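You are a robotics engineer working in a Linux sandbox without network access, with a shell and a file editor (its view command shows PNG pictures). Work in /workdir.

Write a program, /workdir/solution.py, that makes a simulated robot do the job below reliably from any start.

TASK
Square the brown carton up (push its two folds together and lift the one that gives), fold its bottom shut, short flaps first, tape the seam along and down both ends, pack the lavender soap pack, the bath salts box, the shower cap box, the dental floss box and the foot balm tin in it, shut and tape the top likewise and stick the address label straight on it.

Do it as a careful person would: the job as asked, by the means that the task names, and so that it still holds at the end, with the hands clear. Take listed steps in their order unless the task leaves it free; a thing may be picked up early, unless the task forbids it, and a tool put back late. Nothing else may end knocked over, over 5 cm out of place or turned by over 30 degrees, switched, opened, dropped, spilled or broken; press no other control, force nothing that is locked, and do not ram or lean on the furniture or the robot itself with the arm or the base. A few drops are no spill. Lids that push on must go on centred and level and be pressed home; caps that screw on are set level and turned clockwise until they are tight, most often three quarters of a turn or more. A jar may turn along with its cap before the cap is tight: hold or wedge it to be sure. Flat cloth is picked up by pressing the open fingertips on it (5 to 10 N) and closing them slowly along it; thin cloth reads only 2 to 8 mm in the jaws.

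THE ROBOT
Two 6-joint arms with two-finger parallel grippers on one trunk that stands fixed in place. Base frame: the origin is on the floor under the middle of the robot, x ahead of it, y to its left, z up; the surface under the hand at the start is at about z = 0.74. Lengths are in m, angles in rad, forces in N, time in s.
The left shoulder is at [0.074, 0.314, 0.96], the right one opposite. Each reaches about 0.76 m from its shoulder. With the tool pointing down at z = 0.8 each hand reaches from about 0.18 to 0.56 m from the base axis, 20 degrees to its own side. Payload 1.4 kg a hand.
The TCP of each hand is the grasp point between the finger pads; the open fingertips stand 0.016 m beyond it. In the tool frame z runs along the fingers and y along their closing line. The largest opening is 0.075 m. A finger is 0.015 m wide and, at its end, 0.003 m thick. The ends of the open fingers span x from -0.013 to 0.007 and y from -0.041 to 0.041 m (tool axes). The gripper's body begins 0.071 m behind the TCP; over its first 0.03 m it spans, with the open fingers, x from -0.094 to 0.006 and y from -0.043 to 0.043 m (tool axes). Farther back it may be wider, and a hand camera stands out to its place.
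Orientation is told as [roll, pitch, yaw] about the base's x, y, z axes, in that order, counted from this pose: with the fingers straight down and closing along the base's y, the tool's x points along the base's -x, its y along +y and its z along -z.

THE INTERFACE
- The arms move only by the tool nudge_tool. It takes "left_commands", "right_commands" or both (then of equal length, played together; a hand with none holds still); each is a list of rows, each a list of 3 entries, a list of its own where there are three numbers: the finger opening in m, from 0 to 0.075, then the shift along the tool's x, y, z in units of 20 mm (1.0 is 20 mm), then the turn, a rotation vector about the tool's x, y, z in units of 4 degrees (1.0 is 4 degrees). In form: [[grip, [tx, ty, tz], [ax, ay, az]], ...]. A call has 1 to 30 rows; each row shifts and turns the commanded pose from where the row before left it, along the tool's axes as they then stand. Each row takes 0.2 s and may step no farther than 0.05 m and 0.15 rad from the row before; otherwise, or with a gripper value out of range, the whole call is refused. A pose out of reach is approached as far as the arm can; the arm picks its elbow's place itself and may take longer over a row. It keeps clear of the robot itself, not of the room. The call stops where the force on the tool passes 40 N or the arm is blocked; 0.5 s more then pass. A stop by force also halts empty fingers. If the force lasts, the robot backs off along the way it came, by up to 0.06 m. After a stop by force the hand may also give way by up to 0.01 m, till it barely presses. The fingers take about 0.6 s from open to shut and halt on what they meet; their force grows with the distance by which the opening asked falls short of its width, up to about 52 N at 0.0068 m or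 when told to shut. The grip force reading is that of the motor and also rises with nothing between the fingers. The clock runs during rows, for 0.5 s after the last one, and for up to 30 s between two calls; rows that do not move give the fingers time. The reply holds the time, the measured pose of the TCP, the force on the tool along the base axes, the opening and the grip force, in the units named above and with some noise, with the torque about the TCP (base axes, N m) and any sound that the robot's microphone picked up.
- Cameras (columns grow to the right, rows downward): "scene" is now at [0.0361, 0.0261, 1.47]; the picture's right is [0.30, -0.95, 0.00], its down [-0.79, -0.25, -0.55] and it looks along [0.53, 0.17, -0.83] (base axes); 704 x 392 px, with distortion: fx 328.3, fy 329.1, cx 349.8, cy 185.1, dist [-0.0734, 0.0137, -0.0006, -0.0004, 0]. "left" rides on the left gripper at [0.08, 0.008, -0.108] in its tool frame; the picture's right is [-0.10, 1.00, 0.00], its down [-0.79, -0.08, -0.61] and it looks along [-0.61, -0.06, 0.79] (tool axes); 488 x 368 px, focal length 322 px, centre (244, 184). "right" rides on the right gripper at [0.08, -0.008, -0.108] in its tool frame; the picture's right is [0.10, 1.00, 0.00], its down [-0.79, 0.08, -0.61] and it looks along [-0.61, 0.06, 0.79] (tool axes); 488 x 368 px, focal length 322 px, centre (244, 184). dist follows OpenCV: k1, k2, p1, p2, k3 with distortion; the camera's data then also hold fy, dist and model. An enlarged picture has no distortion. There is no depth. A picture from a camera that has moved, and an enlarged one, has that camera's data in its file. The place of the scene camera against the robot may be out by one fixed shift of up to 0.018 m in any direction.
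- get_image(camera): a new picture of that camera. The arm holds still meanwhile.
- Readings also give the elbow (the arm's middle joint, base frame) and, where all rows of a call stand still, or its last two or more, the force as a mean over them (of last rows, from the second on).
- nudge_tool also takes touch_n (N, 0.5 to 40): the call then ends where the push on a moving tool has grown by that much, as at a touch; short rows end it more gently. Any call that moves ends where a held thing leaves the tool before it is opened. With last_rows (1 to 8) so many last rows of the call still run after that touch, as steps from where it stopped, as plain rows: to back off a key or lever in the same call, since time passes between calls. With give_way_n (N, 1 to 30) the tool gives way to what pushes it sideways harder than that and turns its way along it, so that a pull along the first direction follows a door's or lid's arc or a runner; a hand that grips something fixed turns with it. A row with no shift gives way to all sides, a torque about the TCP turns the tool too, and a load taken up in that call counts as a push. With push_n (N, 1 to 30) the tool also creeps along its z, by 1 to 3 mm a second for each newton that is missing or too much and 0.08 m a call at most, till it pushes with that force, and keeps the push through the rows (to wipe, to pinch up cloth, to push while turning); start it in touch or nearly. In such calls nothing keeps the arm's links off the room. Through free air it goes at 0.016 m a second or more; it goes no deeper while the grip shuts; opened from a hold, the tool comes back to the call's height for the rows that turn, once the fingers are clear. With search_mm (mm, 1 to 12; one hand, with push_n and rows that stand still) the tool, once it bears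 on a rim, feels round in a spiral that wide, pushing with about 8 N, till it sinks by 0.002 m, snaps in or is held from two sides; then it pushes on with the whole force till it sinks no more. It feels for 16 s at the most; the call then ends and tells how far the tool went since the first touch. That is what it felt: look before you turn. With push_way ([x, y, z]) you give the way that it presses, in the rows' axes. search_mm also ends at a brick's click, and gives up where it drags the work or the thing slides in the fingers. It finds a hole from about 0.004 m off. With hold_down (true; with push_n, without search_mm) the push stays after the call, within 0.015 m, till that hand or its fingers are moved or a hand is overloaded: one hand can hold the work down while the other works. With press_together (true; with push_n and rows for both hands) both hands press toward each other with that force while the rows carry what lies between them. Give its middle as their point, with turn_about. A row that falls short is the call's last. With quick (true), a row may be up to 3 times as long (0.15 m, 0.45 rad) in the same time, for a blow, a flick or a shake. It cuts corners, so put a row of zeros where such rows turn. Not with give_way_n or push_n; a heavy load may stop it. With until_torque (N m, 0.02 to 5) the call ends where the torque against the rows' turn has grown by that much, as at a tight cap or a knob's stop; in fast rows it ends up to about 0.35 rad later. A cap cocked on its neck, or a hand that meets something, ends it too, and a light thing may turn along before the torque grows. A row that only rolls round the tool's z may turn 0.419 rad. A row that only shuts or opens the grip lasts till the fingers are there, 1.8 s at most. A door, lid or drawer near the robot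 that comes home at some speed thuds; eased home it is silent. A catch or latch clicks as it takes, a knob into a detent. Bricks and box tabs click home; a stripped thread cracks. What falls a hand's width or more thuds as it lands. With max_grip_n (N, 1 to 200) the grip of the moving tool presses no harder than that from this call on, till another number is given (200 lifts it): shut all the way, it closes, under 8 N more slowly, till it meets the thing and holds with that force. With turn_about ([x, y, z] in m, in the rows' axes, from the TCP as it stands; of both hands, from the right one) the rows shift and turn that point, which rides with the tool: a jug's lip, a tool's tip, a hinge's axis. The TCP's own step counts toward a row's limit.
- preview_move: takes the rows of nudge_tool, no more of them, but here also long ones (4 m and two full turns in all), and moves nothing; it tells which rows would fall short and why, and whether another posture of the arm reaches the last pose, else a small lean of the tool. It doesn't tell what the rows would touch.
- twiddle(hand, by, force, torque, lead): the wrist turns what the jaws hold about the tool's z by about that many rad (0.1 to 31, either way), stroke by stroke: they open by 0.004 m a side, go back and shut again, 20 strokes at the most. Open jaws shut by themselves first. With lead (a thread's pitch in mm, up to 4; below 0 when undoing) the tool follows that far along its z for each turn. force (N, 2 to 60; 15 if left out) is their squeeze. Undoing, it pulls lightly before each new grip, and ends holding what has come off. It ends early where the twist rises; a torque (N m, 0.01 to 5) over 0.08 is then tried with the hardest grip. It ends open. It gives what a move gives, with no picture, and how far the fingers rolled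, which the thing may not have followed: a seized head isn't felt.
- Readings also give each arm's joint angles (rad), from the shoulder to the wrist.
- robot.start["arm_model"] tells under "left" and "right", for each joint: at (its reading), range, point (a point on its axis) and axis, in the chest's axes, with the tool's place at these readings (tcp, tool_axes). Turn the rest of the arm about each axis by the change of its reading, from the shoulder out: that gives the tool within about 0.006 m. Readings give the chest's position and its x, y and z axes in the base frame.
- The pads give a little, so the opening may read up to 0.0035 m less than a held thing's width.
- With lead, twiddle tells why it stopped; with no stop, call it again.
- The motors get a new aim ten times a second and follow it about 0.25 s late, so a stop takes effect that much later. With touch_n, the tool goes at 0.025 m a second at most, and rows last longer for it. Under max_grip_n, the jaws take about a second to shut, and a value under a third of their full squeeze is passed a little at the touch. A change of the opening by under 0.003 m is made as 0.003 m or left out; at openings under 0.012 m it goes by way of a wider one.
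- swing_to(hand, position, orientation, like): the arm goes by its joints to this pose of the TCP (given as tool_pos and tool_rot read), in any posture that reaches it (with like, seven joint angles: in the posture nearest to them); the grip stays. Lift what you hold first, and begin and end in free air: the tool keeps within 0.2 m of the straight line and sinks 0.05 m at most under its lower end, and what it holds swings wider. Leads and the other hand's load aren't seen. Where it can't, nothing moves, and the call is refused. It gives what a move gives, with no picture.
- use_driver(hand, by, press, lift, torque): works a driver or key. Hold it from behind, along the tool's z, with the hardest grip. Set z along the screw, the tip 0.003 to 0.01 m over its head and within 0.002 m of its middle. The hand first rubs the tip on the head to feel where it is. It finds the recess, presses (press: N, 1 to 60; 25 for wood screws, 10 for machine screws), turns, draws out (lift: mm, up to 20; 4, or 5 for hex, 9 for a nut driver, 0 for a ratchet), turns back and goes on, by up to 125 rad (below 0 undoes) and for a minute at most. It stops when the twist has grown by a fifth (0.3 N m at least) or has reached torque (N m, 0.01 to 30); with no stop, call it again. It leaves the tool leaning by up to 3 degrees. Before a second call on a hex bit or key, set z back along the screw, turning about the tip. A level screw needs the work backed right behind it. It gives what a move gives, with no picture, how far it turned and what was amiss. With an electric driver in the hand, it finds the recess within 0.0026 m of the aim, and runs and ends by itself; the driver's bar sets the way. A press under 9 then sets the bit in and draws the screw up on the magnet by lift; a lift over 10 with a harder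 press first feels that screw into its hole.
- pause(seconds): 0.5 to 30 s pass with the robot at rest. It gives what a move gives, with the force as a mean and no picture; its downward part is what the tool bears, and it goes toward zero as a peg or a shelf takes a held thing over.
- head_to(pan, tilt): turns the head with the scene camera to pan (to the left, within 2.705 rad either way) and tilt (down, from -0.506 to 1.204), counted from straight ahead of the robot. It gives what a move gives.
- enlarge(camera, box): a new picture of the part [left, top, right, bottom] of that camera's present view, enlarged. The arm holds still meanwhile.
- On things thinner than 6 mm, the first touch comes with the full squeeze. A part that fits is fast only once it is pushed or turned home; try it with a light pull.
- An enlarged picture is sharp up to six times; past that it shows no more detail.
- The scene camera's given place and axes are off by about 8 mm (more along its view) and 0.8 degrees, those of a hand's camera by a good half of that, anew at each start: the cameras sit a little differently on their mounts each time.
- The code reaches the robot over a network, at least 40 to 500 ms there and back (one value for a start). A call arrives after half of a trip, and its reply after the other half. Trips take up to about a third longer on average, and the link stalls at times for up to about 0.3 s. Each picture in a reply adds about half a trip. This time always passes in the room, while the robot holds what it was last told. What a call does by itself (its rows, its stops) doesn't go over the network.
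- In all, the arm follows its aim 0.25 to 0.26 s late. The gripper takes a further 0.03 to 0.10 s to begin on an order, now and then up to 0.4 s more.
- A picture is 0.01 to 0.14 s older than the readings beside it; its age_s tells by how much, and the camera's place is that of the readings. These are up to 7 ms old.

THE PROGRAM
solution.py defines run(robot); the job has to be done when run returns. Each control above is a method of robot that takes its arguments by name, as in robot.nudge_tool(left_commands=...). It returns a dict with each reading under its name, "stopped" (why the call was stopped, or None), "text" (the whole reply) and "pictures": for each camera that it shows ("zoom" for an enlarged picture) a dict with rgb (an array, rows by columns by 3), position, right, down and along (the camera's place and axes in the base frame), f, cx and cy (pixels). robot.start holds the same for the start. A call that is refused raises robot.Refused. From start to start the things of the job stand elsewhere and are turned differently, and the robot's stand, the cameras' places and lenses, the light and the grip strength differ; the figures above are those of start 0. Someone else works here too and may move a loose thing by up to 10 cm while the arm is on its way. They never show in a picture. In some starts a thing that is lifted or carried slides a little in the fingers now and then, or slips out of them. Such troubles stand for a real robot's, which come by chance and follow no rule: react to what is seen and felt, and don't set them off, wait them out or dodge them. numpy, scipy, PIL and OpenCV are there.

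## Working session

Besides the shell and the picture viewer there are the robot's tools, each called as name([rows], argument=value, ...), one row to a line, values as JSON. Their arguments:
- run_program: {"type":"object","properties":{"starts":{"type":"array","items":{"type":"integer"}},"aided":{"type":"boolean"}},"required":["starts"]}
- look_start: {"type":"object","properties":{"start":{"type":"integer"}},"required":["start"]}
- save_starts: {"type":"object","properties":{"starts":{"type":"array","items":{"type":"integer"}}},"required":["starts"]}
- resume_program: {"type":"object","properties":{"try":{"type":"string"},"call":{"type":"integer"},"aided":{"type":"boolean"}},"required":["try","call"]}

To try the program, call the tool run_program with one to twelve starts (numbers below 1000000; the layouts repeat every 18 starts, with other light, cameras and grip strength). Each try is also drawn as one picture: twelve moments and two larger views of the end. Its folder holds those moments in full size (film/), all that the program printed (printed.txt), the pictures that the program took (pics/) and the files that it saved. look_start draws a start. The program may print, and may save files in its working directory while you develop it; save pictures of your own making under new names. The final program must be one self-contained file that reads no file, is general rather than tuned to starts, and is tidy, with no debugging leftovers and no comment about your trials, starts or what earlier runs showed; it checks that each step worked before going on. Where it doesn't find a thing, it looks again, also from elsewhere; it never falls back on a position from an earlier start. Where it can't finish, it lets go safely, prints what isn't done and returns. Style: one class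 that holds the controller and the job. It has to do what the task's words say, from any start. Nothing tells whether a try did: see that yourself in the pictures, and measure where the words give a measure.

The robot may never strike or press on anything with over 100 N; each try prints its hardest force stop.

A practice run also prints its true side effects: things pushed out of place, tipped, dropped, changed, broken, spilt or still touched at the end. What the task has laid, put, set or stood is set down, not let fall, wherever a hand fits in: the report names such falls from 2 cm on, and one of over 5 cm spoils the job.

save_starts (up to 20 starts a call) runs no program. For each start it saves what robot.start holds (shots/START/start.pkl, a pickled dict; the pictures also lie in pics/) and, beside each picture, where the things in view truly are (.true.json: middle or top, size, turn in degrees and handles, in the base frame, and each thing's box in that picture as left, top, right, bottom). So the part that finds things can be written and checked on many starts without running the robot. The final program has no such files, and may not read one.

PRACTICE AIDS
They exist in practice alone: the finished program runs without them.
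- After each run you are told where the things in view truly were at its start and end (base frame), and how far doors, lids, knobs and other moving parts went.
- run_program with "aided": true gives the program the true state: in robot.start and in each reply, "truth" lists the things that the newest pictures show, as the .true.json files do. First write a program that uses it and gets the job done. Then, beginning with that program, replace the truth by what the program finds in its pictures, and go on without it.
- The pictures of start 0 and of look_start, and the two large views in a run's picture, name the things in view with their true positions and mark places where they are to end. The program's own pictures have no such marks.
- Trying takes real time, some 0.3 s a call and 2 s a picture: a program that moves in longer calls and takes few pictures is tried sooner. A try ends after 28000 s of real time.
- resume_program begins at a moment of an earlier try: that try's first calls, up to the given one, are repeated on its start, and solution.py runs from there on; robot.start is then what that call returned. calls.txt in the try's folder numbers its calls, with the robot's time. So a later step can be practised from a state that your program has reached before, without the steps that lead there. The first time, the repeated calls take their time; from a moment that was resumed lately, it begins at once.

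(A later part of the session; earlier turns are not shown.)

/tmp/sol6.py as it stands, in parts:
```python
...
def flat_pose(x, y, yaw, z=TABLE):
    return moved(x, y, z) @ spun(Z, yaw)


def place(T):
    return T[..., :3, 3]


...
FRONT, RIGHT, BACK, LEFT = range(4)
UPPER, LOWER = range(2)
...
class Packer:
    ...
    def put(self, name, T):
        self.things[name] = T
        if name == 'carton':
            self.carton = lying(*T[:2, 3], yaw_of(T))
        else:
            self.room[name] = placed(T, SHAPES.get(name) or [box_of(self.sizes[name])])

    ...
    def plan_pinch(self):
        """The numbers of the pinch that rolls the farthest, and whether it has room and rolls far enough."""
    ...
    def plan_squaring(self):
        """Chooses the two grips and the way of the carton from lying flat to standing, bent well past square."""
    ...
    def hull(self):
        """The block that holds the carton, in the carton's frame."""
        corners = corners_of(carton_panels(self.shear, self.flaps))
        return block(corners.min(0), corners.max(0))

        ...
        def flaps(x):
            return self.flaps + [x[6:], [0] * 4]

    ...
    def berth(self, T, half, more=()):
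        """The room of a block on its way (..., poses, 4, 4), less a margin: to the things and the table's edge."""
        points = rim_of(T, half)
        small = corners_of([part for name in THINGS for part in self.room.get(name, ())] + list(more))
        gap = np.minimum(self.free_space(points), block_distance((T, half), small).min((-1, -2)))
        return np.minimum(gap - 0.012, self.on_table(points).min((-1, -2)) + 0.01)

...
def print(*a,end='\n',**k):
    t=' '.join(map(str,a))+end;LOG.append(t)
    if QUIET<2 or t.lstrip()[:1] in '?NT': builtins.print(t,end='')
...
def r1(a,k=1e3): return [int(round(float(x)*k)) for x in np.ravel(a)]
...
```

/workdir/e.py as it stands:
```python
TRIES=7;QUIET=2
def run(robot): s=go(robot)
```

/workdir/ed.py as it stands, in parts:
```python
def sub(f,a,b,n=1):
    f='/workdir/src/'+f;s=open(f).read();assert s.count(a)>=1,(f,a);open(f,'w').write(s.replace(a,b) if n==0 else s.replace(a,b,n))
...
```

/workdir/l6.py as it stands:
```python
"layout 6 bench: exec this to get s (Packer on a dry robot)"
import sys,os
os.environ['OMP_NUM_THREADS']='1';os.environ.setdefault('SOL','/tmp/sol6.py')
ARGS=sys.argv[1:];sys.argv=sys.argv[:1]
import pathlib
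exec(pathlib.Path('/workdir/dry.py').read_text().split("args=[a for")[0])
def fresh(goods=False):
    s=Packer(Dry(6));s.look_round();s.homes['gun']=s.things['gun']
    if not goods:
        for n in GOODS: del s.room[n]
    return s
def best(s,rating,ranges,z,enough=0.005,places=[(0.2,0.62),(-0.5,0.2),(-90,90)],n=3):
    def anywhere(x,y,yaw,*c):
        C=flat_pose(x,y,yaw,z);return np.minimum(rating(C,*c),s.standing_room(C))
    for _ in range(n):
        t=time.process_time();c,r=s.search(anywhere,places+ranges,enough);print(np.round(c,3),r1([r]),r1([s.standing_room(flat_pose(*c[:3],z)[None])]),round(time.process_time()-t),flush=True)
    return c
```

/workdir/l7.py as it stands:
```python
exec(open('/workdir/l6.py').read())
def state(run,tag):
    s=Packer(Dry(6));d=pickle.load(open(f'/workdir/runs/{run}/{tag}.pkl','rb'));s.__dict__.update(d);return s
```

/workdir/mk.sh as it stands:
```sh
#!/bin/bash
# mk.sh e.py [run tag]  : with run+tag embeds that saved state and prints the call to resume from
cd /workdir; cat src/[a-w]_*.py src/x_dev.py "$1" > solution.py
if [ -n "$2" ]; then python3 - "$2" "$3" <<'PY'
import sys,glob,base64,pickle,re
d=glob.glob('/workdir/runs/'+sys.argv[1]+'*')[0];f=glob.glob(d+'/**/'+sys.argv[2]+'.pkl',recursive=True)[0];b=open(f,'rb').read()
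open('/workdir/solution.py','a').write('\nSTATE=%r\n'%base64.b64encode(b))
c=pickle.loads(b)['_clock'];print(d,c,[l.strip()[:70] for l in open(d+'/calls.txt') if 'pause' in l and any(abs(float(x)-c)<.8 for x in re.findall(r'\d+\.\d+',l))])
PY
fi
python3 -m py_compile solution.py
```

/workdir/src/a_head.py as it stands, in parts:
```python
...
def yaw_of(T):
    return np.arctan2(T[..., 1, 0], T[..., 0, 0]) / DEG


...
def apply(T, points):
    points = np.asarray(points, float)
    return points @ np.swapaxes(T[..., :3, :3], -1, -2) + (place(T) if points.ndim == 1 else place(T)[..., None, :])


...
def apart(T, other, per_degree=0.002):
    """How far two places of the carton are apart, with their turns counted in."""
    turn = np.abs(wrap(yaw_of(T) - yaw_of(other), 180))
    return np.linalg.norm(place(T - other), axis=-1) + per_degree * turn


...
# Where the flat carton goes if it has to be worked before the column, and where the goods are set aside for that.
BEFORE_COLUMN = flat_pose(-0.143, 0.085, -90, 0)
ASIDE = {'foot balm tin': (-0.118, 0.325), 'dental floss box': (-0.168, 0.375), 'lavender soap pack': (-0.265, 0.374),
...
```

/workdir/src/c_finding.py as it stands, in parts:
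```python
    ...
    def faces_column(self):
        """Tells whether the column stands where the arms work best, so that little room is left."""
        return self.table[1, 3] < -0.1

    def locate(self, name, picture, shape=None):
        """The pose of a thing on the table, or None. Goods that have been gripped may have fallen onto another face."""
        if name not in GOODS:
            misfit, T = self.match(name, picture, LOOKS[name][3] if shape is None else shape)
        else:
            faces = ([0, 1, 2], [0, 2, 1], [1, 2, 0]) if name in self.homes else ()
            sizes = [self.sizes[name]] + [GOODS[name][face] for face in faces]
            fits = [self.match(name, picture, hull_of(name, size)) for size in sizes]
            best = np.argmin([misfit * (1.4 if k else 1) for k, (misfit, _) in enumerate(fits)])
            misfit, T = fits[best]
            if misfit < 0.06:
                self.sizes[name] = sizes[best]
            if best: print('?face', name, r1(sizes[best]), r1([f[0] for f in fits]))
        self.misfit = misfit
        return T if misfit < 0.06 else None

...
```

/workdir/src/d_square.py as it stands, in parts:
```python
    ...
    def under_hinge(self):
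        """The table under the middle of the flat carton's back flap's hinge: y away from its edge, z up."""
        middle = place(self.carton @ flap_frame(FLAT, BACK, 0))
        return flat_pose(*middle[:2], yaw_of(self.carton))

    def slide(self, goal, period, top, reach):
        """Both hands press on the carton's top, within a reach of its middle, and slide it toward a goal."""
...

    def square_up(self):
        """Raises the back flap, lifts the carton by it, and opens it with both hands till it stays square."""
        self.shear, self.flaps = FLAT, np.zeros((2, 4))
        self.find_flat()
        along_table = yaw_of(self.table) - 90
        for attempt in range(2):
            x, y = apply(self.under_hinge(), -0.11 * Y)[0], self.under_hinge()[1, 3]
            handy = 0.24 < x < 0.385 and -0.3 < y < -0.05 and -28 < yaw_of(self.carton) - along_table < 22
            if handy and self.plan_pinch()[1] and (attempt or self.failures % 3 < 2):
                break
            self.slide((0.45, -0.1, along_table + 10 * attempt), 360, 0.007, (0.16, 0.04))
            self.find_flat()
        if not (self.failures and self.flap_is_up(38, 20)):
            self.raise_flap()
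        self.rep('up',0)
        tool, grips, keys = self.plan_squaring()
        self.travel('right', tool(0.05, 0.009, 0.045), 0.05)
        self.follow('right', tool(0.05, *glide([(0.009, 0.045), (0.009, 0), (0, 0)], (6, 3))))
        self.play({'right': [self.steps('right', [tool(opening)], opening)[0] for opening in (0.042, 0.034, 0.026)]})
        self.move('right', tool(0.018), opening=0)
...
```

```bash
cd /workdir && cat src/g_pack.py; grep -n "def apart" -A6 src/a_head.py; grep -n "^def lying" -A8 src/a_head.py
```

```text
    # ---------------------------------------------------------------- packing the goods

    def spread_flaps(self):
        """Both hands reach into the carton and push its short flaps outward, out of the way of the packing."""
        first = self.flaps[UPPER, 1::2].max()
        start, end, height, angles = FLAP * np.sin(first * DEG) + 0.024, -0.03, 0.042, vec(first, first, -62)

        def ways(carton, inward, heights, *leans):
            return {hand: short_hinge(carton, hand) @ moved(0, inward, heights) @ leaning(*lean)
                    for hand, lean in zip(HANDS, (leans[:3], leans[3:]))}

        def rating(carton, *leans):
            poses = ways(carton, vec(start, start, end), vec(0.1, height, height), *leans)
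            options = dict(ignore=(), opening=0,
                           more=placed(carton, carton_panels(90.0, [[0, angles] * 2, [0] * 4])[4:8]))
            room = np.minimum(self.rate('left', poses['left'], other=inverse('right', poses['right'])[0], **options),
                              self.rate('right', poses['right'], other=False, **options))
            return np.minimum(room, 0.012) - 5e-5 * (leans[1] + leans[4])[:, 0]

        leans = self.arrange(rating, [(-180, 180), (0, 35), (-180, 180)] * 2, 0.004)
        keys = [(start, 0.1), (start, height), (end, height), (end, height), (start, height), (start, 0.1)]
        inward, heights = glide(keys, (5, 10, 15, 6, 4))
        forces = np.r_[np.zeros(8), np.linspace(0, 3.6, 7), np.full(15, 3.6), np.linspace(2, 0, 3), np.zeros(7)]
        poses = ways(self.carton, inward, heights, *leans)
        pushes = {hand: np.outer(forces, short_hinge(self.carton, hand)[:3, :3] @ vec(0, -0.9, -0.4)) for hand in HANDS}
        for hand in HANDS:
            self.travel(hand, poses[hand][-1], 0)
        self.confirm()
        for part in (slice(0, 30), slice(30, 40)):
            self.play({hand: self.steps(hand, poses[hand][part], push=pushes[hand][part]) for hand in HANDS})
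            self.rep('spread', 0.2)
        self.flaps[UPPER, 1::2] = -15
        self.look_over(8)

    def stowing_rate(self, carton, size, spot, along, tilt, *way):
        """The room that the left hand has as it sets one of the goods down in the carton."""
        walls = []
        for wall, half in enumerate([LENGTH / 2, WIDTH / 2] * 2):
            frame, flap = wall_frame(self.shear, wall), flap_frame(self.shear, wall, self.flaps[UPPER, wall])
            walls += placed(carton, [block((-half, -0.06, -0.05), (half, 0, HINGE[wall % 2]), frame),
                                     block((-half, -0.06, 0), (half, CARD / 2, FLAP), flap)])
        things = way_in(carton, size, spot, vec(0, 0.1, 0.2, 0.32, 0.45, 0.6, 0.8, 1), *way)
        middle, half = box_of(size * (vec(0.8, 0.8, 1) if size[0] == size[1] else 1))
        poses, options = things @ goods_grasp(size, along, tilt), dict(opening=size[1] + 0.01, other=False)
        corners, packed = apply(things @ middle, CORNERS * half), placed(carton, self.packed.values())
        room = np.min([self.rate('left', poses, {'table', *GOODS}, more=walls, **options),
                       self.rate('left', poses[:, :2], set(self.room), more=packed, **options) + 0.004]
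                      + [block_distance(wall, corners).min((-1, -2)) + 0.002 for wall in walls], 0)
        askew = np.abs(way[0]) + np.abs(way[1]) + 2 * np.abs(way[2]) + 0.2 * np.abs(way[5])
        return np.minimum(room, 0.012) - 5e-5 * askew[:, 0]

    def packing_rate(self, carton, side=None):
        """How well the carton stands for the left arm, with a given side (or either) of it away from that arm."""
        way = place(carton) - vec(0.06, 0.3, 0)
        turn = yaw_of(carton) + 90 * (side or 1) - np.arctan2(way[..., 1], way[..., 0]) / DEG
        askew, rim = np.abs(wrap(turn, 360 if side else 180)), rim_of(carton, vec(0.114, 0.079, 0.05))
        apart = [0.1 * (block_distance(self.room[name][0], rim).min(-1) - 0.02) for name in GOODS if name in self.room]
        reach = np.abs(np.hypot(way[..., 0], way[..., 1]) - 0.475)
        return np.min([0.0005 * (22 - askew), 0.01 - 0.2 * np.maximum(reach - 0.055, 0)] + apart, 0).ravel()

    def picking_rate(self, name, thing, grasp, opening):
        return self.rate('left', around(thing @ grasp), ('table', name), opening=opening, other=False,
                         more=self.panels()[:8])

    def laying_rate(self, name, size, spot, grasp):
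        """The room for one of the goods at a spot on the table, and for the hand that lays and takes it there."""
        points, carton = apply(spot, box_points(size)), placed(self.carton, [self.hull()])[0]
        return np.min([self.picking_rate(name, spot, grasp, OPEN),
                       self.picking_rate(name, spot, goods_grasp(size, 0, 25), OPEN),
                       self.free_space(points, (name,)) - 0.01, block_distance(carton, points).min((-1, -2)) - 0.02,
                       self.on_table(points).min((-1, -2)) - 0.01], 0)

    def shift(self, name, places=GOODS_PLACES):
        """Takes one of the goods in whatever way there is room for, and sets it down where there is more."""
        size, thing = self.sizes[name], self.things[name]

        def grasp(turn, askew, tilt):
            return spun(Z, askew) @ turned_grasp(size, turn, 0, tilt, 90 if size[0] < 0.065 else 180)

        def rating(turn, askew, tilt, *spot):
            here = self.picking_rate(name, thing, grasp(turn, askew, tilt), OPEN)
            there = self.laying_rate(name, size, flat_pose(*spot), grasp(turn, askew, tilt))
            return (np.minimum(here, there).clip(None, 0.015) + 0.2 * there.clip(None, 0.03)
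                    - (3e-4 * np.abs(askew) + 2e-5 * np.abs(tilt))[:, 0])

        choice, rate = self.search(rating, [(-180, 180), (-15, 15), (-30, 47), *places], 0.015)
        print('!shift', name, np.round(choice, 2), r1([rate]))
        self.demand(rate, f'take the {name}')
        self.take('left', name, grasp(*choice[:3]), OPEN)
        self.lay('left', flat_pose(*choice[3:]))
        self.park('left')

    def lay_flat(self, name):
        """Lays flat one of the goods that stands on its end, where it would be in the way of the flaps."""
        size, thing = GOODS[name], self.things[name]

        def upended(turn):
            return spun(Z, 180 * (turn > 0)) @ pose(vec(0, -size[2], size[0]) / 2, np.column_stack([-Z, -X, Y]))

        def rating(turn, tilt, *spot):
            grasp = goods_grasp(size, -0.6, tilt)
            return np.minimum(self.picking_rate(name, thing @ upended(turn), grasp, OPEN),
                              self.laying_rate(name, size, flat_pose(*spot), grasp))

        (turn, tilt, *spot), rate = self.search(rating, [(-1, 1), (35, 47), *GOODS_PLACES], 0.005)
        print('!flat', name, np.round([turn, tilt, *spot], 2), r1([rate]))
        if rate < 0:
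            return self.shift(name)
        self.take('left', name, upended(turn) @ goods_grasp(size, -0.6, tilt), OPEN)
        self.lay('left', flat_pose(*spot) @ inv(upended(turn)))
        self.sizes[name] = size
        self.park('left')

    def pack(self, name):
        """Packs a thing in the row along the wall that lies away from the left arm. Each row has a wall of its own."""
        if name in self.packed:
            return
        if self.flaps[UPPER, 1::2].max() > -2:
            self.spread_flaps()
        row = next(row for row in ROWS if name in row)
        side = next((np.sign(T[1, 3]) * (1 if other in row else -1) for other, (T, _) in self.packed.items()), None)
        self.arrange(lambda carton, spare: self.packing_rate(carton + 0 * spare[..., None, None], side),
                     [(0, 1)], 0.004, 360 if side else 180)

        def rating(turn, along, tilt, *way):
            picking = self.picking_rate(name, self.things[name], turned_grasp(size, turn, along, tilt), opening)
            stowing = self.stowing_rate(self.carton, size, row[name], along, tilt, *way)
            return np.minimum(stowing, picking - 0.004) + 0.05 * np.minimum(picking, 0.025)

        for attempt in range(3):
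            self.find(name)
            for _ in range(3):
                if self.sizes[name][2] > 0.055:
                    self.lay_flat(name)
                    self.find(name)
            size, opening = self.sizes[name], min(self.sizes[name][1] + 0.024, OPEN)
            ranges = PACKING_RANGES[:2] + [(-35, 35) if size[0] == size[1] else (-8, 8)] + PACKING_RANGES[3:]
            (turn, along, tilt, *way), rate = self.search(rating, [(-180, 180)] + ranges, 0.005)
            print('!pack', name, np.round([turn, along, tilt, *way], 2), r1([rate]))
            if rate > 0.003 - 0.004 * attempt or attempt == 2:
                break
            if rate > self.search(partial(self.stowing_rate, self.carton, size, row[name]), ranges)[1] - 0.003:
                break
            self.shift(name)
        self.demand(rate, f'pack the {name}')
        self.take('left', name, turned_grasp(size, turn, along, tilt), opening)
        shares = np.r_[np.linspace(1, 0.2, 9), 0.13, 0.08, 0.04, 0.015, 0, -0.005]
        poses = way_in(self.carton, size, row[name], shares, *way) @ goods_grasp(size, along, tilt)
        self.travel('left', poses[0])
        self.rep('over', 0, C=floor_of(self.carton)); self.dheld(name)
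        self.glance('left')
        self.dheld(name)
        for first, last in ((0, 4), (4, 7), (7, 10), (10, 15)):
            self.check_grip('left')
            self.follow('left', poses[first:last])
            lag = np.linalg.norm(place(self.tool('left') - poses[last - 1]))
            print('!lag', r1(place(inv(floor_of(self.carton)) @ self.tool('left') - inv(floor_of(self.carton)) @ poses[last - 1])), end='')
            if lag > 0.012 * (1 + self.failures):
                self.follow('left', poses[last - 1::-1])
                raise Trouble(f'the hand catches on the carton with the {name}')
        self.rep('down', 0, C=floor_of(self.carton))
        self.load['left'] = None
        self.release('left', min(self.state['left_grip_width'] + 0.011, OPEN))
        self.follow('left', poses[-2::-1])
        if not self.lies_in_carton(name):
            self.find(name)
            raise Trouble(f'the {name} is not in the carton')

    def views_inside(self):
        self.look_over()
        yield self.scene_picture(place(self.carton), 0.18)
        for q in self.viewpoints('left', place(self.carton), 3, 20):
            self.travel('left', forward('left', q))
            yield self.hand_picture('left')

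    def lies_in_carton(self, name):
        """Looks for a thing's colour on the carton's floor, and notes the thing as packed where it shows."""
        hue, spread, levels, _ = LOOKS[name]
        points = vec(np.arange(-0.11, 0.11, 0.002)[:, None], np.arange(-0.074, 0.075, 0.002), self.sizes[name][2])
        for picture in self.views_inside():
            floor, (hues, saturation, _) = floor_of(self.carton), colours(picture['rgb'])
            alike = (np.abs(wrap(hues - hue)) < spread) * (saturation > levels[1]) * picture['clear']
            seen = sample(alike, project(picture, apply(floor, points))) > 0.9
            t = self.truth(name); print('!in', picture['hand'], seen.sum(), seen.any() and r1(points[seen].mean(0)), t and (r1(apply(inv(floor),t['centre'])),t['yaw'],t['tilt']))
            if seen.sum() > 100:
                spot = floor @ moved(*points[seen].mean(0)[:2], 0)
                self.packed[name], = placed(inv(self.carton) @ spot, [box_of(self.sizes[name])])
                self.weight += 0.5
                return True
        return False
422:def apart(T, other, per_degree=0.002):
423-    """How far two places of the carton are apart, with their turns counted in."""
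424-    turn = np.abs(wrap(yaw_of(T) - yaw_of(other), 180))
425-    return np.linalg.norm(place(T - other), axis=-1) + per_degree * turn
426-
427-
428-def edgewise(T):
306:def lying(x, y, yaw):
307-    return standing(x, y, yaw, 0.0)
308-
309-
310-def carton_points(carton, shear):
311-    """Points spread over the walls and the straight flaps."""
312-    grid = vec(np.linspace(-0.5, 0.25, 4)[:, None], 0, np.linspace(-0.126, 0.126, 7)).reshape(-1, 3)
313-    return np.concatenate([apply(carton @ wall_frame(shear, wall), grid * ((LENGTH, WIDTH)[wall % 2], 0, 1))
314-                           for wall in range(4)], -2)
```

```bash
cd /workdir && cat > /tmp/p.py <<'EOF'
exec(open('/workdir/l7.py').read())
import io,contextlib
s=state('138_start24','s3')
x=float(ARGS[0])
for y in (0.045,0.065,0.085):
  for yaw in (-95,-88,-80):
    s.put('carton',s.table@flat_pose(x,y,yaw,0));s.flaps=np.zeros((2,4))
    m,h=s.hull();b=s.berth((s.carton@m)[None],h)+0.012
    with contextlib.redirect_stdout(io.StringIO()) as o:
        s.plan_pinch();s.flaps[UPPER,BACK]=-22
        try: s.plan_squaring()
        except Trouble: pass
    print(x,y,yaw,r1(s.carton[:2,3]),'berth',r1([b]),*[l.split()[0]+l.split()[-1] for l in o.getvalue().split('\n') if l],flush=True)
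EOF
(python3 /tmp/p.py -0.155 > /tmp/o1.txt 2>&1 & python3 /tmp/p.py -0.138 > /tmp/o2.txt 2>&1; wait); cat /tmp/o1.txt /tmp/o2.txt
```

```text
-0.155 0.045 -95 [377, -110] berth [-12] !pinch-118] !plan[-4]
-0.155 0.045 -88 [377, -110] berth [-12] !pinch-98] !plan[-5]
-0.155 0.045 -80 [377, -110] berth [-12] !pinch-45] !plan[-7]
-0.155 0.065 -95 [391, -96] berth [-12] !pinch13] !plan[-2]
-0.155 0.065 -88 [391, -96] berth [-12] !pinch32] !plan[-3]
-0.155 0.065 -80 [391, -96] berth [-12] !pinch61] !plan[-4]
-0.155 0.085 -95 [405, -82] berth [-12] !pinch61] !plan[0]
-0.155 0.085 -88 [405, -82] berth [-12] !pinch62] !plan[-1]
-0.155 0.085 -80 [405, -82] berth [-12] !pinch62] !plan[0]
-0.138 0.045 -95 [389, -122] berth [-12] !pinch-1] !plan[-5]
-0.138 0.045 -88 [389, -122] berth [-12] !pinch16] !plan[-4]
-0.138 0.045 -80 [389, -122] berth [-12] !pinch55] !plan[-9]
-0.138 0.065 -95 [403, -108] berth [-12] !pinch57] !plan[-3]
-0.138 0.065 -88 [403, -108] berth [-12] !pinch56] !plan[-4]
-0.138 0.065 -80 [403, -108] berth [-12] !pinch55] !plan[-7]
-0.138 0.085 -95 [417, -94] berth [-12] !pinch58] !plan[0]
-0.138 0.085 -88 [417, -94] berth [-12] !pinch56] !plan[0]
-0.138 0.085 -80 [417, -94] berth [-12] !pinch56] !plan[-4]
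```

```bash
cd /workdir && sed -i "s/^x=float/s.put('label',s.table@moved(.112,-.418,0));x=float/; s/b=s.berth((s.carton@m)\[None\],h)+0.012/P=rim_of((s.carton@m)[None],h);b=[block_distance(s.room[n][0],P).min() for n in ['furniture',*GOODS]]/; s/r1(\[b\])/r1(b)/" /tmp/p.py && (python3 /tmp/p.py -0.155 > /tmp/o1.txt 2>&1 & python3 /tmp/p.py -0.138 > /tmp/o2.txt 2>&1; wait); cat /tmp/o1.txt /tmp/o2.txt
```

```text
-0.155 0.045 -95 [377, -110] berth [13, 95, 21, 25, 107, 56] !pinch-118] !plan[-1]
-0.155 0.045 -88 [377, -110] berth [29, 108, 38, 39, 105, 59] !pinch-98] !plan[-3]
-0.155 0.045 -80 [377, -110] berth [29, 116, 31, 49, 101, 46] !pinch-45] !plan[-4]
-0.155 0.065 -95 [391, -96] berth [13, 75, 3, 5, 87, 37] !pinch13] !plan[2]
-0.155 0.065 -88 [391, -96] berth [29, 88, 25, 19, 85, 43] !pinch32] !plan[0]
-0.155 0.065 -80 [391, -96] berth [15, 98, 15, 29, 83, 26] !pinch61] !plan[0]
-0.155 0.085 -95 [405, -82] berth [13, 55, -10, -10, 68, 19] !pinch61] !plan[5]
-0.155 0.085 -88 [405, -82] berth [26, 68, 12, -1, 65, 29] !pinch62] !plan[4]
-0.155 0.085 -80 [405, -82] berth [14, 79, -1, 9, 65, 6] !pinch62] !plan[3]
-0.138 0.045 -95 [389, -122] berth [-4, 95, 26, 25, 103, 55] !pinch-1] !plan[1]
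-0.138 0.045 -88 [389, -122] berth [12, 109, 30, 40, 105, 57] !pinch16] !plan[0]
-0.138 0.045 -80 [389, -122] berth [14, 120, 41, 51, 108, 50] !pinch55] !plan[-1]
-0.138 0.065 -95 [403, -108] berth [-4, 75, 11, 5, 84, 35] !pinch57] !plan[4]
-0.138 0.065 -88 [403, -108] berth [12, 89, 12, 20, 85, 38] !pinch56] !plan[4]
-0.138 0.065 -80 [403, -108] berth [5, 100, 26, 33, 88, 32] !pinch55] !plan[3]
-0.138 0.085 -95 [417, -94] berth [-4, 55, -5, 0, 65, 16] !pinch58] !plan[8]
-0.138 0.085 -88 [417, -94] berth [9, 69, -1, 0, 66, 22] !pinch56] !plan[8]
-0.138 0.085 -80 [417, -94] berth [-3, 80, 10, 17, 68, 18] !pinch56] !plan[7]
```

```bash
cd /workdir && cat > /tmp/p.py <<'EOF'
from ed import sub
sub('src/d_square.py','''    def square_up(self):
''','''    def lies_handy(self):
        if self.faces_column():
            return apart(self.carton, self.table @ BEFORE_COLUMN) < 0.02
        x, y = apply(self.under_hinge(), -0.11 * Y)[0], self.under_hinge()[1, 3]
        return 0.24 < x < 0.385 and -0.3 < y < -0.05 and -118 < yaw_of(self.carton) < -68

    def square_up(self):
''')
sub('src/d_square.py','''        along_table = yaw_of(self.table) - 90
        for attempt in range(2):
            x, y = apply(self.under_hinge(), -0.11 * Y)[0], self.under_hinge()[1, 3]
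            handy = 0.24 < x < 0.385 and -0.3 < y < -0.05 and -28 < yaw_of(self.carton) - along_table < 22
            if handy and self.plan_pinch()[1] and (attempt or self.failures % 3 < 2):
                break
            self.slide((0.45, -0.1, along_table + 10 * attempt), 360, 0.007, (0.16, 0.04))
''','''        for attempt in range(2):
            if self.lies_handy() and self.plan_pinch()[1] and (attempt or self.failures % 3 < 2):
                break
            goal = self.table @ BEFORE_COLUMN if self.faces_column() else flat_pose(0.45, -0.1, 10 * attempt - 90)
            self.slide((*goal[:2, 3], yaw_of(goal)), 360, 0.007, (0.16, 0.04))
''')
sub('src/a_head.py','flat_pose(-0.143, 0.085, -90, 0)','flat_pose(-0.143, 0.075, -87, 0)')
sub('src/c_finding.py',"return T if misfit < 0.06 else None","return T if misfit < (0.03 if name == 'label' else 0.06) else None")
EOF
PYTHONPATH=. python3 /tmp/p.py; diff -r src_134 src | grep -v '^---' | cut -c1-150
```

```text
diff -r src_134/a_head.py src/a_head.py
321c321
< def rim_of(T, half):
> def rim_of(T, half, count=5):
323c323
<     steps = np.linspace(-1, 1, 5)
>     steps = np.linspace(-1, 1, count)
478c478
< GOODS_PLACES = [(0.25, 0.55), (0, 0.6), (-180, 180)]
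> GOODS_PLACES = (0.25, 0.55), (0, 0.6), (-180, 180)
533c533
< TABLE_FRONT, TABLE_LEFT, TABLE_RIGHT, TABLE_BACK = -0.325, 0.41, -0.81, 0.22
> TABLE_FRONT, TABLE_LEFT, TABLE_RIGHT, TABLE_BACK = -0.325, 0.41, -0.81, 0.245
536c536
<              block((-1.5, -1.5, -1), (1, TABLE_RIGHT, 1.5)), block((TABLE_BACK, -1, 0), (0.7, 0, 0.35))]
>              block((-1.5, -1.5, -1), (1, TABLE_RIGHT, 1.5)), block((TABLE_BACK, -1, 0), (0.7, -0.1, 0.35))]
539a540,543
> # Where the flat carton goes if it has to be worked before the column, and where the goods are set aside for that.
> BEFORE_COLUMN = flat_pose(-0.143, 0.085, -90, 0)
> ASIDE = {'foot balm tin': (-0.118, 0.325), 'dental floss box': (-0.168, 0.375), 'lavender soap pack': (-0.265, 0.374),
>          'bath salts box': (-0.2, 0.308), 'shower cap box': (-0.282, 0.303)}
642a647,655
> 
> 
> def hide_plate(picture):
>     """Marks the robot's plate as being in the way of a picture."""
>     points = rim_of(*PLATE, 21)
>     points = points[apply(inv(picture['pose']), points)[:, 2] > 0.01]
>     if len(points):
>         cv2.fillConvexPoly(picture['clear'], cv2.convexHull(project(picture, points).astype(np.int32)), 0)
>     return picture
diff -r src_134/c_finding.py src/c_finding.py
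35a36,39
>     def faces_column(self):
>         """Tells whether the column stands where the arms work best, so that little room is left."""
>         return self.table[1, 3] < -0.1
> 
60c64
<         inside &= apply(inv(self.table), spots)[..., 0] < TABLE_BACK + 0.06
>         inside &= apply(inv(self.table), spots)[..., 0] < TABLE_BACK + 0.035
diff -r src_134/c_vision.py src/c_vision.py
33,34d32
<         if hand is None:
<             cv2.fillConvexPoly(clear, cv2.convexHull(project(picture, corners_of([PLATE])).astype(np.int32)), 0)
36c34
<         return picture
>         return picture if hand else hide_plate(picture)
182c180
<         middle, panels = place(self.carton), carton_panels(FLAT)
>         middle, panels, points = place(self.carton), carton_panels(FLAT), carton_points(self.carton, FLAT)
185c183
<             views = self.viewpoints(hand, middle, 6)
>             views = self.viewpoints(hand, points[points[:, 0] > min(0.2, middle[0])].mean(0), 6)
190c188
<                 pictures.append(self.hand_picture(hand))
>                 pictures.append(hide_plate(self.hand_picture(hand)))
diff -r src_134/d_square.py src/d_square.py
62a63,99
>     def pull(self, goal):
>         """The left hand presses on the end of the flat carton that lies toward a goal, and pulls it there."""
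>         end = 0.155 * np.sign(apply(inv(self.carton), place(goal))) * X
>         start, finish = apply(self.carton, end), apply(goal, end)
>         points = np.linspace(start, finish, 30) * (1, 1, 0) + (TABLE + 0.007) * Z
> 
>         def rating(*lean):
>             poses = raised(pose(points[[0, 0, 15, -1, -1]]), vec(0.04, 0, 0, 0, 0.04)) @ leaning(*lean)
>             return np.minimum(self.rate('left', poses, push=-SLIDING * Z, opening=0), 0.02) - 1e-4 * lean[1][:, 0]
> 
>         lean, rate = self.search(rating, [(-180, 180), (0, 40), (-180, 180)], 0.005)
>         print('!pull', r1(start), r1(finish), r1(lean, 1), r1([rate]))
>         self.demand(rate, 'pull the carton out')
>         poses = pose(points) @ leaning(*lean)
>         self.travel('left', raised(poses[0], 0.04), 0)
>         self.follow('left', raised(poses[0], vec(0.025, 0.012, 0.004, 0)))
>         self.follow('left', poses[[0, 0]], push=-SLIDING * Z)
>         self.follow('left', poses, push=SLIDING * (0.3 * unit(points[1] - points[0]) - Z))
>         self.follow('left', raised(poses[-1], vec(0, 0, 0.015, 0.04)))
>         self.put('carton', goal)
> 
>     def make_room(self):
>         """Where the robot faces the column, sets the goods before it aside and draws the carton into their place."""
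>         if not self.faces_column():
>             return
>         for name, spot in ASIDE.items():
>             spot, leeway = apply(self.table, (*spot, 0)), 0.008 * (1 + self.failures)
>             if np.linalg.norm(place(self.find(name)) - spot) > 0.015 + leeway:
>                 self.shift(name, [*(spot[:2, None] + (-leeway, leeway)), (-180, 180)])
>         self.find_flat()
>         goal = self.table @ BEFORE_COLUMN
>         if apart(self.things['carton'], goal, 0) > 0.06:
>             self.pull(goal)
>         self.look_round()
>         if apart(self.things['carton'], goal, 0) > 0.06:
>             raise Trouble('the carton does not come along')
> 
171a209
>         yaws = yaw_of(self.table) + vec(-160, -40)
174c212
<                                             (-160, -40), (40, 70), (70, 90), (-70, 20), (-110, 0), (0, 20),
>                                             yaws, (40, 70), (70, 90), (-70, 20), (-110, 0), (0, 20),
227a266
>         along_table = yaw_of(self.table) - 90
229,230c268,269
<             x, y, _ = place(self.under_hinge())
<             handy = 0.35 < x < 0.49 and -0.3 < y < -0.05 and -118 < yaw_of(self.carton) < -68
>             x, y = apply(self.under_hinge(), -0.11 * Y)[0], self.under_hinge()[1, 3]
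>             handy = 0.24 < x < 0.385 and -0.3 < y < -0.05 and -28 < yaw_of(self.carton) - along_table < 22
233c272
<             self.slide((0.45, -0.1, -90 + 10 * attempt), 360, 0.007, (0.16, 0.04))
>             self.slide((0.45, -0.1, along_table + 10 * attempt), 360, 0.007, (0.16, 0.04))
diff -r src_134/e_move.py src/e_move.py
28c28
<         places = [(0.28, 0.52), (-0.28, 0.15), (now - period / 2, now + period / 2)]
>         places = [(0.28, 0.52), (-0.3, 0.15), (now - period / 2, now + period / 2)]
diff -r src_134/f_tape.py src/f_tape.py
52a53,56
>     def gun_lies_at(self, spot):
>         change = inv(spot) @ self.find('gun')
>         return np.linalg.norm(place(change)) < 0.025 and abs(yaw_of(change)) < 12
> 
54c58,60
<         """Takes the gun to another place on the table and makes sure that it lies there."""
>         """Takes the gun to a place on the table and makes sure that it lies there."""
>         if self.gun_lies_at(spot):
>             return
60,61c66
<         change = inv(spot) @ self.find('gun')
<         if np.linalg.norm(place(change)) > 0.025 or abs(yaw_of(change)) > 12:
>         if not self.gun_lies_at(spot):
72c77
<             spot = flat_pose(x, y, yaw)
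>             spot = self.table @ flat_pose(x, y, yaw, 0)
79c84
<         choice, rate = self.search(rating, [(0.25, 0.65), (-0.7, -0.25), (-130, 130)] + CARRYING_RANGES, 0.05)
>         choice, rate = self.search(rating, [(-0.3, 0.1), (-0.78, -0.35), (-130, 130)] + CARRYING_RANGES, 0.05)
81c86,92
<         return flat_pose(*choice[:3])
>         return self.table @ flat_pose(*choice[:3], 0)
> 
>     def lay_gun_ready(self):
>         """Unless the gun can be taken for taping as it lies, and lies out of the way, turns it round."""
>         if self.taking_rate(self.things['gun']) < 0.008 or self.things['gun'][1, 3] > -0.5:
>             self.move_gun(self.turning_place())
>         self.homes.setdefault('gun', self.things['gun'])
119c130,131
<         awkward = 0.2 * np.maximum(0.43 - carton[..., 0, 3], 0) + 5e-4 * askew + 0.06 * edgewise(hold)
>         close = 0 if self.faces_column() else np.maximum(0.43 - carton[..., 0, 3], 0)
>         awkward = 0.2 * close + 5e-4 * askew + 0.06 * edgewise(hold)
diff -r src_134/g_pack.py src/g_pack.py
74c74
<     def shift(self, name):
>     def shift(self, name, places=GOODS_PLACES):
87c87
<         choice, rate = self.search(rating, [(-180, 180), (-15, 15), (-30, 47)] + GOODS_PLACES, 0.015)
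>         choice, rate = self.search(rating, [(-180, 180), (-15, 15), (-30, 47), *places], 0.015)
106c106
<         (turn, tilt, *spot), rate = self.search(rating, [(-1, 1), (35, 47)] + GOODS_PLACES, 0.005)
>         (turn, tilt, *spot), rate = self.search(rating, [(-1, 1), (35, 47), *GOODS_PLACES], 0.005)
diff -r src_134/w_job.py src/w_job.py
31,32c31,32
<         steps = [('finding the things', self.look_round),
<                  ('laying the tape gun ready', lambda: self.move_gun(self.turning_place())),
>         steps = [('finding the things', self.look_round), ('making room', self.make_room),
>                  ('laying the tape gun ready', self.lay_gun_ready),Traceback (most recent call last):
  File "/tmp/p.py", line 2, in <module>
    sub('src/d_square.py','''    def square_up(self):
    ~~~^^^^^^^^^^^^^^^^^^^^^^^^^^^^^^^^^^^^^^^^^^^^^^
    ''','''    def lies_handy(self):
    ^^^^^^^^^^^^^^^^^^^^^^^^^^^^^^^^
    ...<5 lines>...
        def square_up(self):
        ^^^^^^^^^^^^^^^^^^^^
    ''')
    ^^^^
  File "/workdir/ed.py", line 2, in sub
    f='/workdir/src/'+f;s=open(f).read();assert s.count(a)>=1,(f,a);open(f,'w').write(s.replace(a,b) if n==0 else s.replace(a,b,n))
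                          ~~~~^^^
FileNotFoundError: [Errno 2] No such file or directory: '/workdir/src/src/d_square.py'
```

```bash
cd /workdir && sed -i "s#'src/#'#; s/x, y = apply(self.under_hinge(), -0.11 \* Y)\[0\], self.under_hinge()\[1, 3\]\$/&/" /tmp/p.py && cat >> /tmp/p.py <<'EOF'
sub('d_square.py','''        x, y = apply(self.under_hinge(), -0.11 * Y)[0], self.under_hinge()[1, 3]
        return 0.24 < x < 0.385 and''','''        x, y, _ = place(self.under_hinge())
        return 0.35 < x < 0.49 and''')
EOF
PYTHONPATH=. python3 /tmp/p.py; grep -n "def lies_handy" -A20 src/d_square.py; cat dryall.sh; ./mk.sh e.py; time ./dryall.sh
```

```text
262:    def lies_handy(self):
263-        if self.faces_column():
264-            return apart(self.carton, self.table @ BEFORE_COLUMN) < 0.02
265-        x, y, _ = place(self.under_hinge())
266-        return 0.35 < x < 0.49 and -0.3 < y < -0.05 and -118 < yaw_of(self.carton) < -68
267-
268-    def square_up(self):
269-        """Raises the back flap, lifts the carton by it, and opens it with both hands till it stays square."""
270-        self.shear, self.flaps = FLAT, np.zeros((2, 4))
271-        self.find_flat()
272-        for attempt in range(2):
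273-            if self.lies_handy() and self.plan_pinch()[1] and (attempt or self.failures % 3 < 2):
274-                break
275-            goal = self.table @ BEFORE_COLUMN if self.faces_column() else flat_pose(0.45, -0.1, 10 * attempt - 90)
276-            self.slide((*goal[:2, 3], yaw_of(goal)), 360, 0.007, (0.16, 0.04))
277-            self.find_flat()
278-        if not (self.failures and self.flap_is_up(38, 20)):
279-            self.raise_flap()
280-        self.rep('up',0)
281-        tool, grips, keys = self.plan_squaring()
282-        self.travel('right', tool(0.05, 0.009, 0.045), 0.05)
#!/bin/bash
cd /workdir; cp solution.py /tmp/sol.py; echo ${@:-0 1 2 3 4 5 7 8 9 10 11 12 13 14 15 16 17} | tr ' ' '\n' | SOL=/tmp/sol.py xargs -P2 -n1 python3 dry.py -q > /tmp/dryall.txt 2>&1; sort -n -s /tmp/dryall.txt | cut -c1-330
Still running in the background as job /tmp/bash_jobs.1000/771b51193b03 (pid 5784).
```

```bash
cd /workdir && tail -22 /tmp/bash_jobs.1000/771b51193b03/stdout; grep -h '^!park' /tmp/dry/{0,1,2,3,4,5,7,8,9,10,11,12,13,14,15,16,17}.txt
```

```text
280-        self.rep('up',0)
281-        tool, grips, keys = self.plan_squaring()
282-        self.travel('right', tool(0.05, 0.009, 0.045), 0.05)
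#!/bin/bash
cd /workdir; cp solution.py /tmp/sol.py; echo ${@:-0 1 2 3 4 5 7 8 9 10 11 12 13 14 15 16 17} | tr ' ' '\n' | SOL=/tmp/sol.py xargs -P2 -n1 python3 dry.py -q > /tmp/dryall.txt 2>&1; sort -n -s /tmp/dryall.txt | cut -c1-330
0 calls 479 cpu 127 drags 10 gaps 0 
1 calls 481 cpu 121 drags 10 gaps 0 
2 calls 494 cpu 141 drags 9 gaps 3 
3 calls 478 cpu 157 drags 10 gaps 1 
4 calls 479 cpu 133 drags 10 gaps 2 
5 calls 475 cpu 122 drags 8 gaps 0 
7 calls 465 cpu 113 drags 8 gaps 0 
8 calls 478 cpu 127 drags 10 gaps 0 
9 calls 490 cpu 119 drags 8 gaps 0 
10 calls 486 cpu 127 drags 10 gaps 0 
11 calls 483 cpu 133 drags 9 gaps 1 
12 calls 472 cpu 114 drags 10 gaps 0 
13 calls 488 cpu 117 drags 10 gaps 4 
14 calls 463 cpu 118 drags 9 gaps 1 
15 calls 481 cpu 139 drags 9 gaps 4 
16 calls 467 cpu 122 drags 8 gaps 7 
17 calls 481 cpu 158 drags 8 gaps 3 
!park [  -0.156   -0.665 -115.749   -0.062   20.953] [53]
!park [-0.161 -0.637 18.504 -0.06  17.236] [61]
!park [-0.142 -0.615 34.986 -0.062 18.741] [51]
!park [-0.181 -0.61  41.227 -0.063 20.039] [52]
!park [-0.129 -0.627 25.318 -0.064 24.555] [61]
!park [  -0.092   -0.694 -130.      -0.061   19.63 ] [60]
!park [-0.153 -0.615 33.981 -0.061 21.611] [52]
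!park [-0.162 -0.623 27.171 -0.066 21.291] [58]
!park [  -0.122   -0.695 -130.      -0.058   14.172] [55]
!park [  -0.154   -0.695 -130.      -0.061   21.566] [62]
!park [  -0.107   -0.695 -130.      -0.062   19.835] [62]
!park [-0.13  -0.617 31.    -0.06  21.78 ] [56]
!park [  -0.149   -0.693 -130.      -0.062   19.905] [62]
!park [  -0.147   -0.694 -130.      -0.062   20.343] [62]
!park [  -0.173   -0.648 -108.723   -0.061   20.432] [50]
!park [-0.12  -0.628 22.659 -0.061 22.013] [60]
!park [  -0.129   -0.694 -130.      -0.062   20.149] [60]
```

```bash
cd /workdir && for f in runs/13[12]_start*/log.txt; do n=${f#*start}; n=${n%/*}; echo $((n%18)) $(grep '^!room' $f | tail -1) $(grep -m1 '!park' $f); done | sort -n
```

```text
0 !room [595, 200] [0, 91] !park [ 0.422 -0.412 37.349 -0.062 19.301] [53]
1 !room [553, 52] [0, 96] !park [ 0.428 -0.643 -130. -0.062 21.677] [62]
2 !room [488, 258] [0, 73] !park [ 0.329 -0.351 34.864 -0.062 16.492] [50]
2 !room [498, 253] [0, 77] !park [ 0.343 -0.357 36.404 -0.061 22.196] [50]
2 !room [498, 257] [0, 79] !park [ 0.339 -0.351 38.555 -0.062 18.796] [50]
3 !room [601, 193] [-1, 80] !park [ 0.43 -0.416 37.091 -0.061 20.413] [53]
3 !room [602, 193] [-1, 77] !park [ 0.43 -0.416 37.091 -0.061 20.413] [53]
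4 !room [597, 47] [-1, 95] !park [ 0.438 -0.635 -125.453 -0.065 20.207] [61]
5 !room [536, 91] [-4, 86] !park [ 0.364 -0.526 19.459 -0.064 20.057] [59]
5 !room [538, 94] [-4, 82] !park [ 0.353 -0.532 15.182 -0.061 23.905] [59]
7 !room [497, 202] [0, 84] !park [ 0.336 -0.418 26.218 -0.064 20.511] [54]
7 !room [497, 202] [0, 84] !park [ 0.339 -0.417 27.741 -0.063 19.519] [54]
7 !room [498, 202] [0, 87] !park [ 0.34 -0.466 -118.467 -0.06 21.063] [53]
8 !room [602, 95] [-1, 94] !park [ 0.427 -0.525 25.73 -0.06 19.241] [59]
9 !room [507, 188] [0, 85] !park [ 0.361 -0.507 -130. -0.06 13.57 ] [55]
9 !room [507, 193] [0, 88] !park [ 0.365 -0.503 -130. -0.063 11.219] [54]
9 !room [513, 188] [0, 86] !park [ 0.362 -0.506 -130. -0.06 12.48 ] [55]
10 !room [537, 62] [0, 91] !park [ 0.392 -0.632 -130. -0.062 19.994] [62]
10 !room [542, 62] [0, 91] !park [ 0.391 -0.629 -130. -0.062 19.948] [62]
11 !room [514, 57] [0, 93] !park [ 0.371 -0.638 -130. -0.061 20.199] [62]
12 !room [558, 145] [-1, 88] !park [ 0.399 -0.543 -130. -0.062 16.742] [57]
13 !room [563, 47] [0, 93] !park [ 0.419 -0.584 19.45 -0.062 21.115] [62]
16 !room [551, 92] [-2, 93] !park [ 0.38 -0.592 -130. -0.062 19.597] [60]
17 !room [511, 95] [-2, 88] !park [ 0.421 -0.591 -130. -0.061 21.179] [60]
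```

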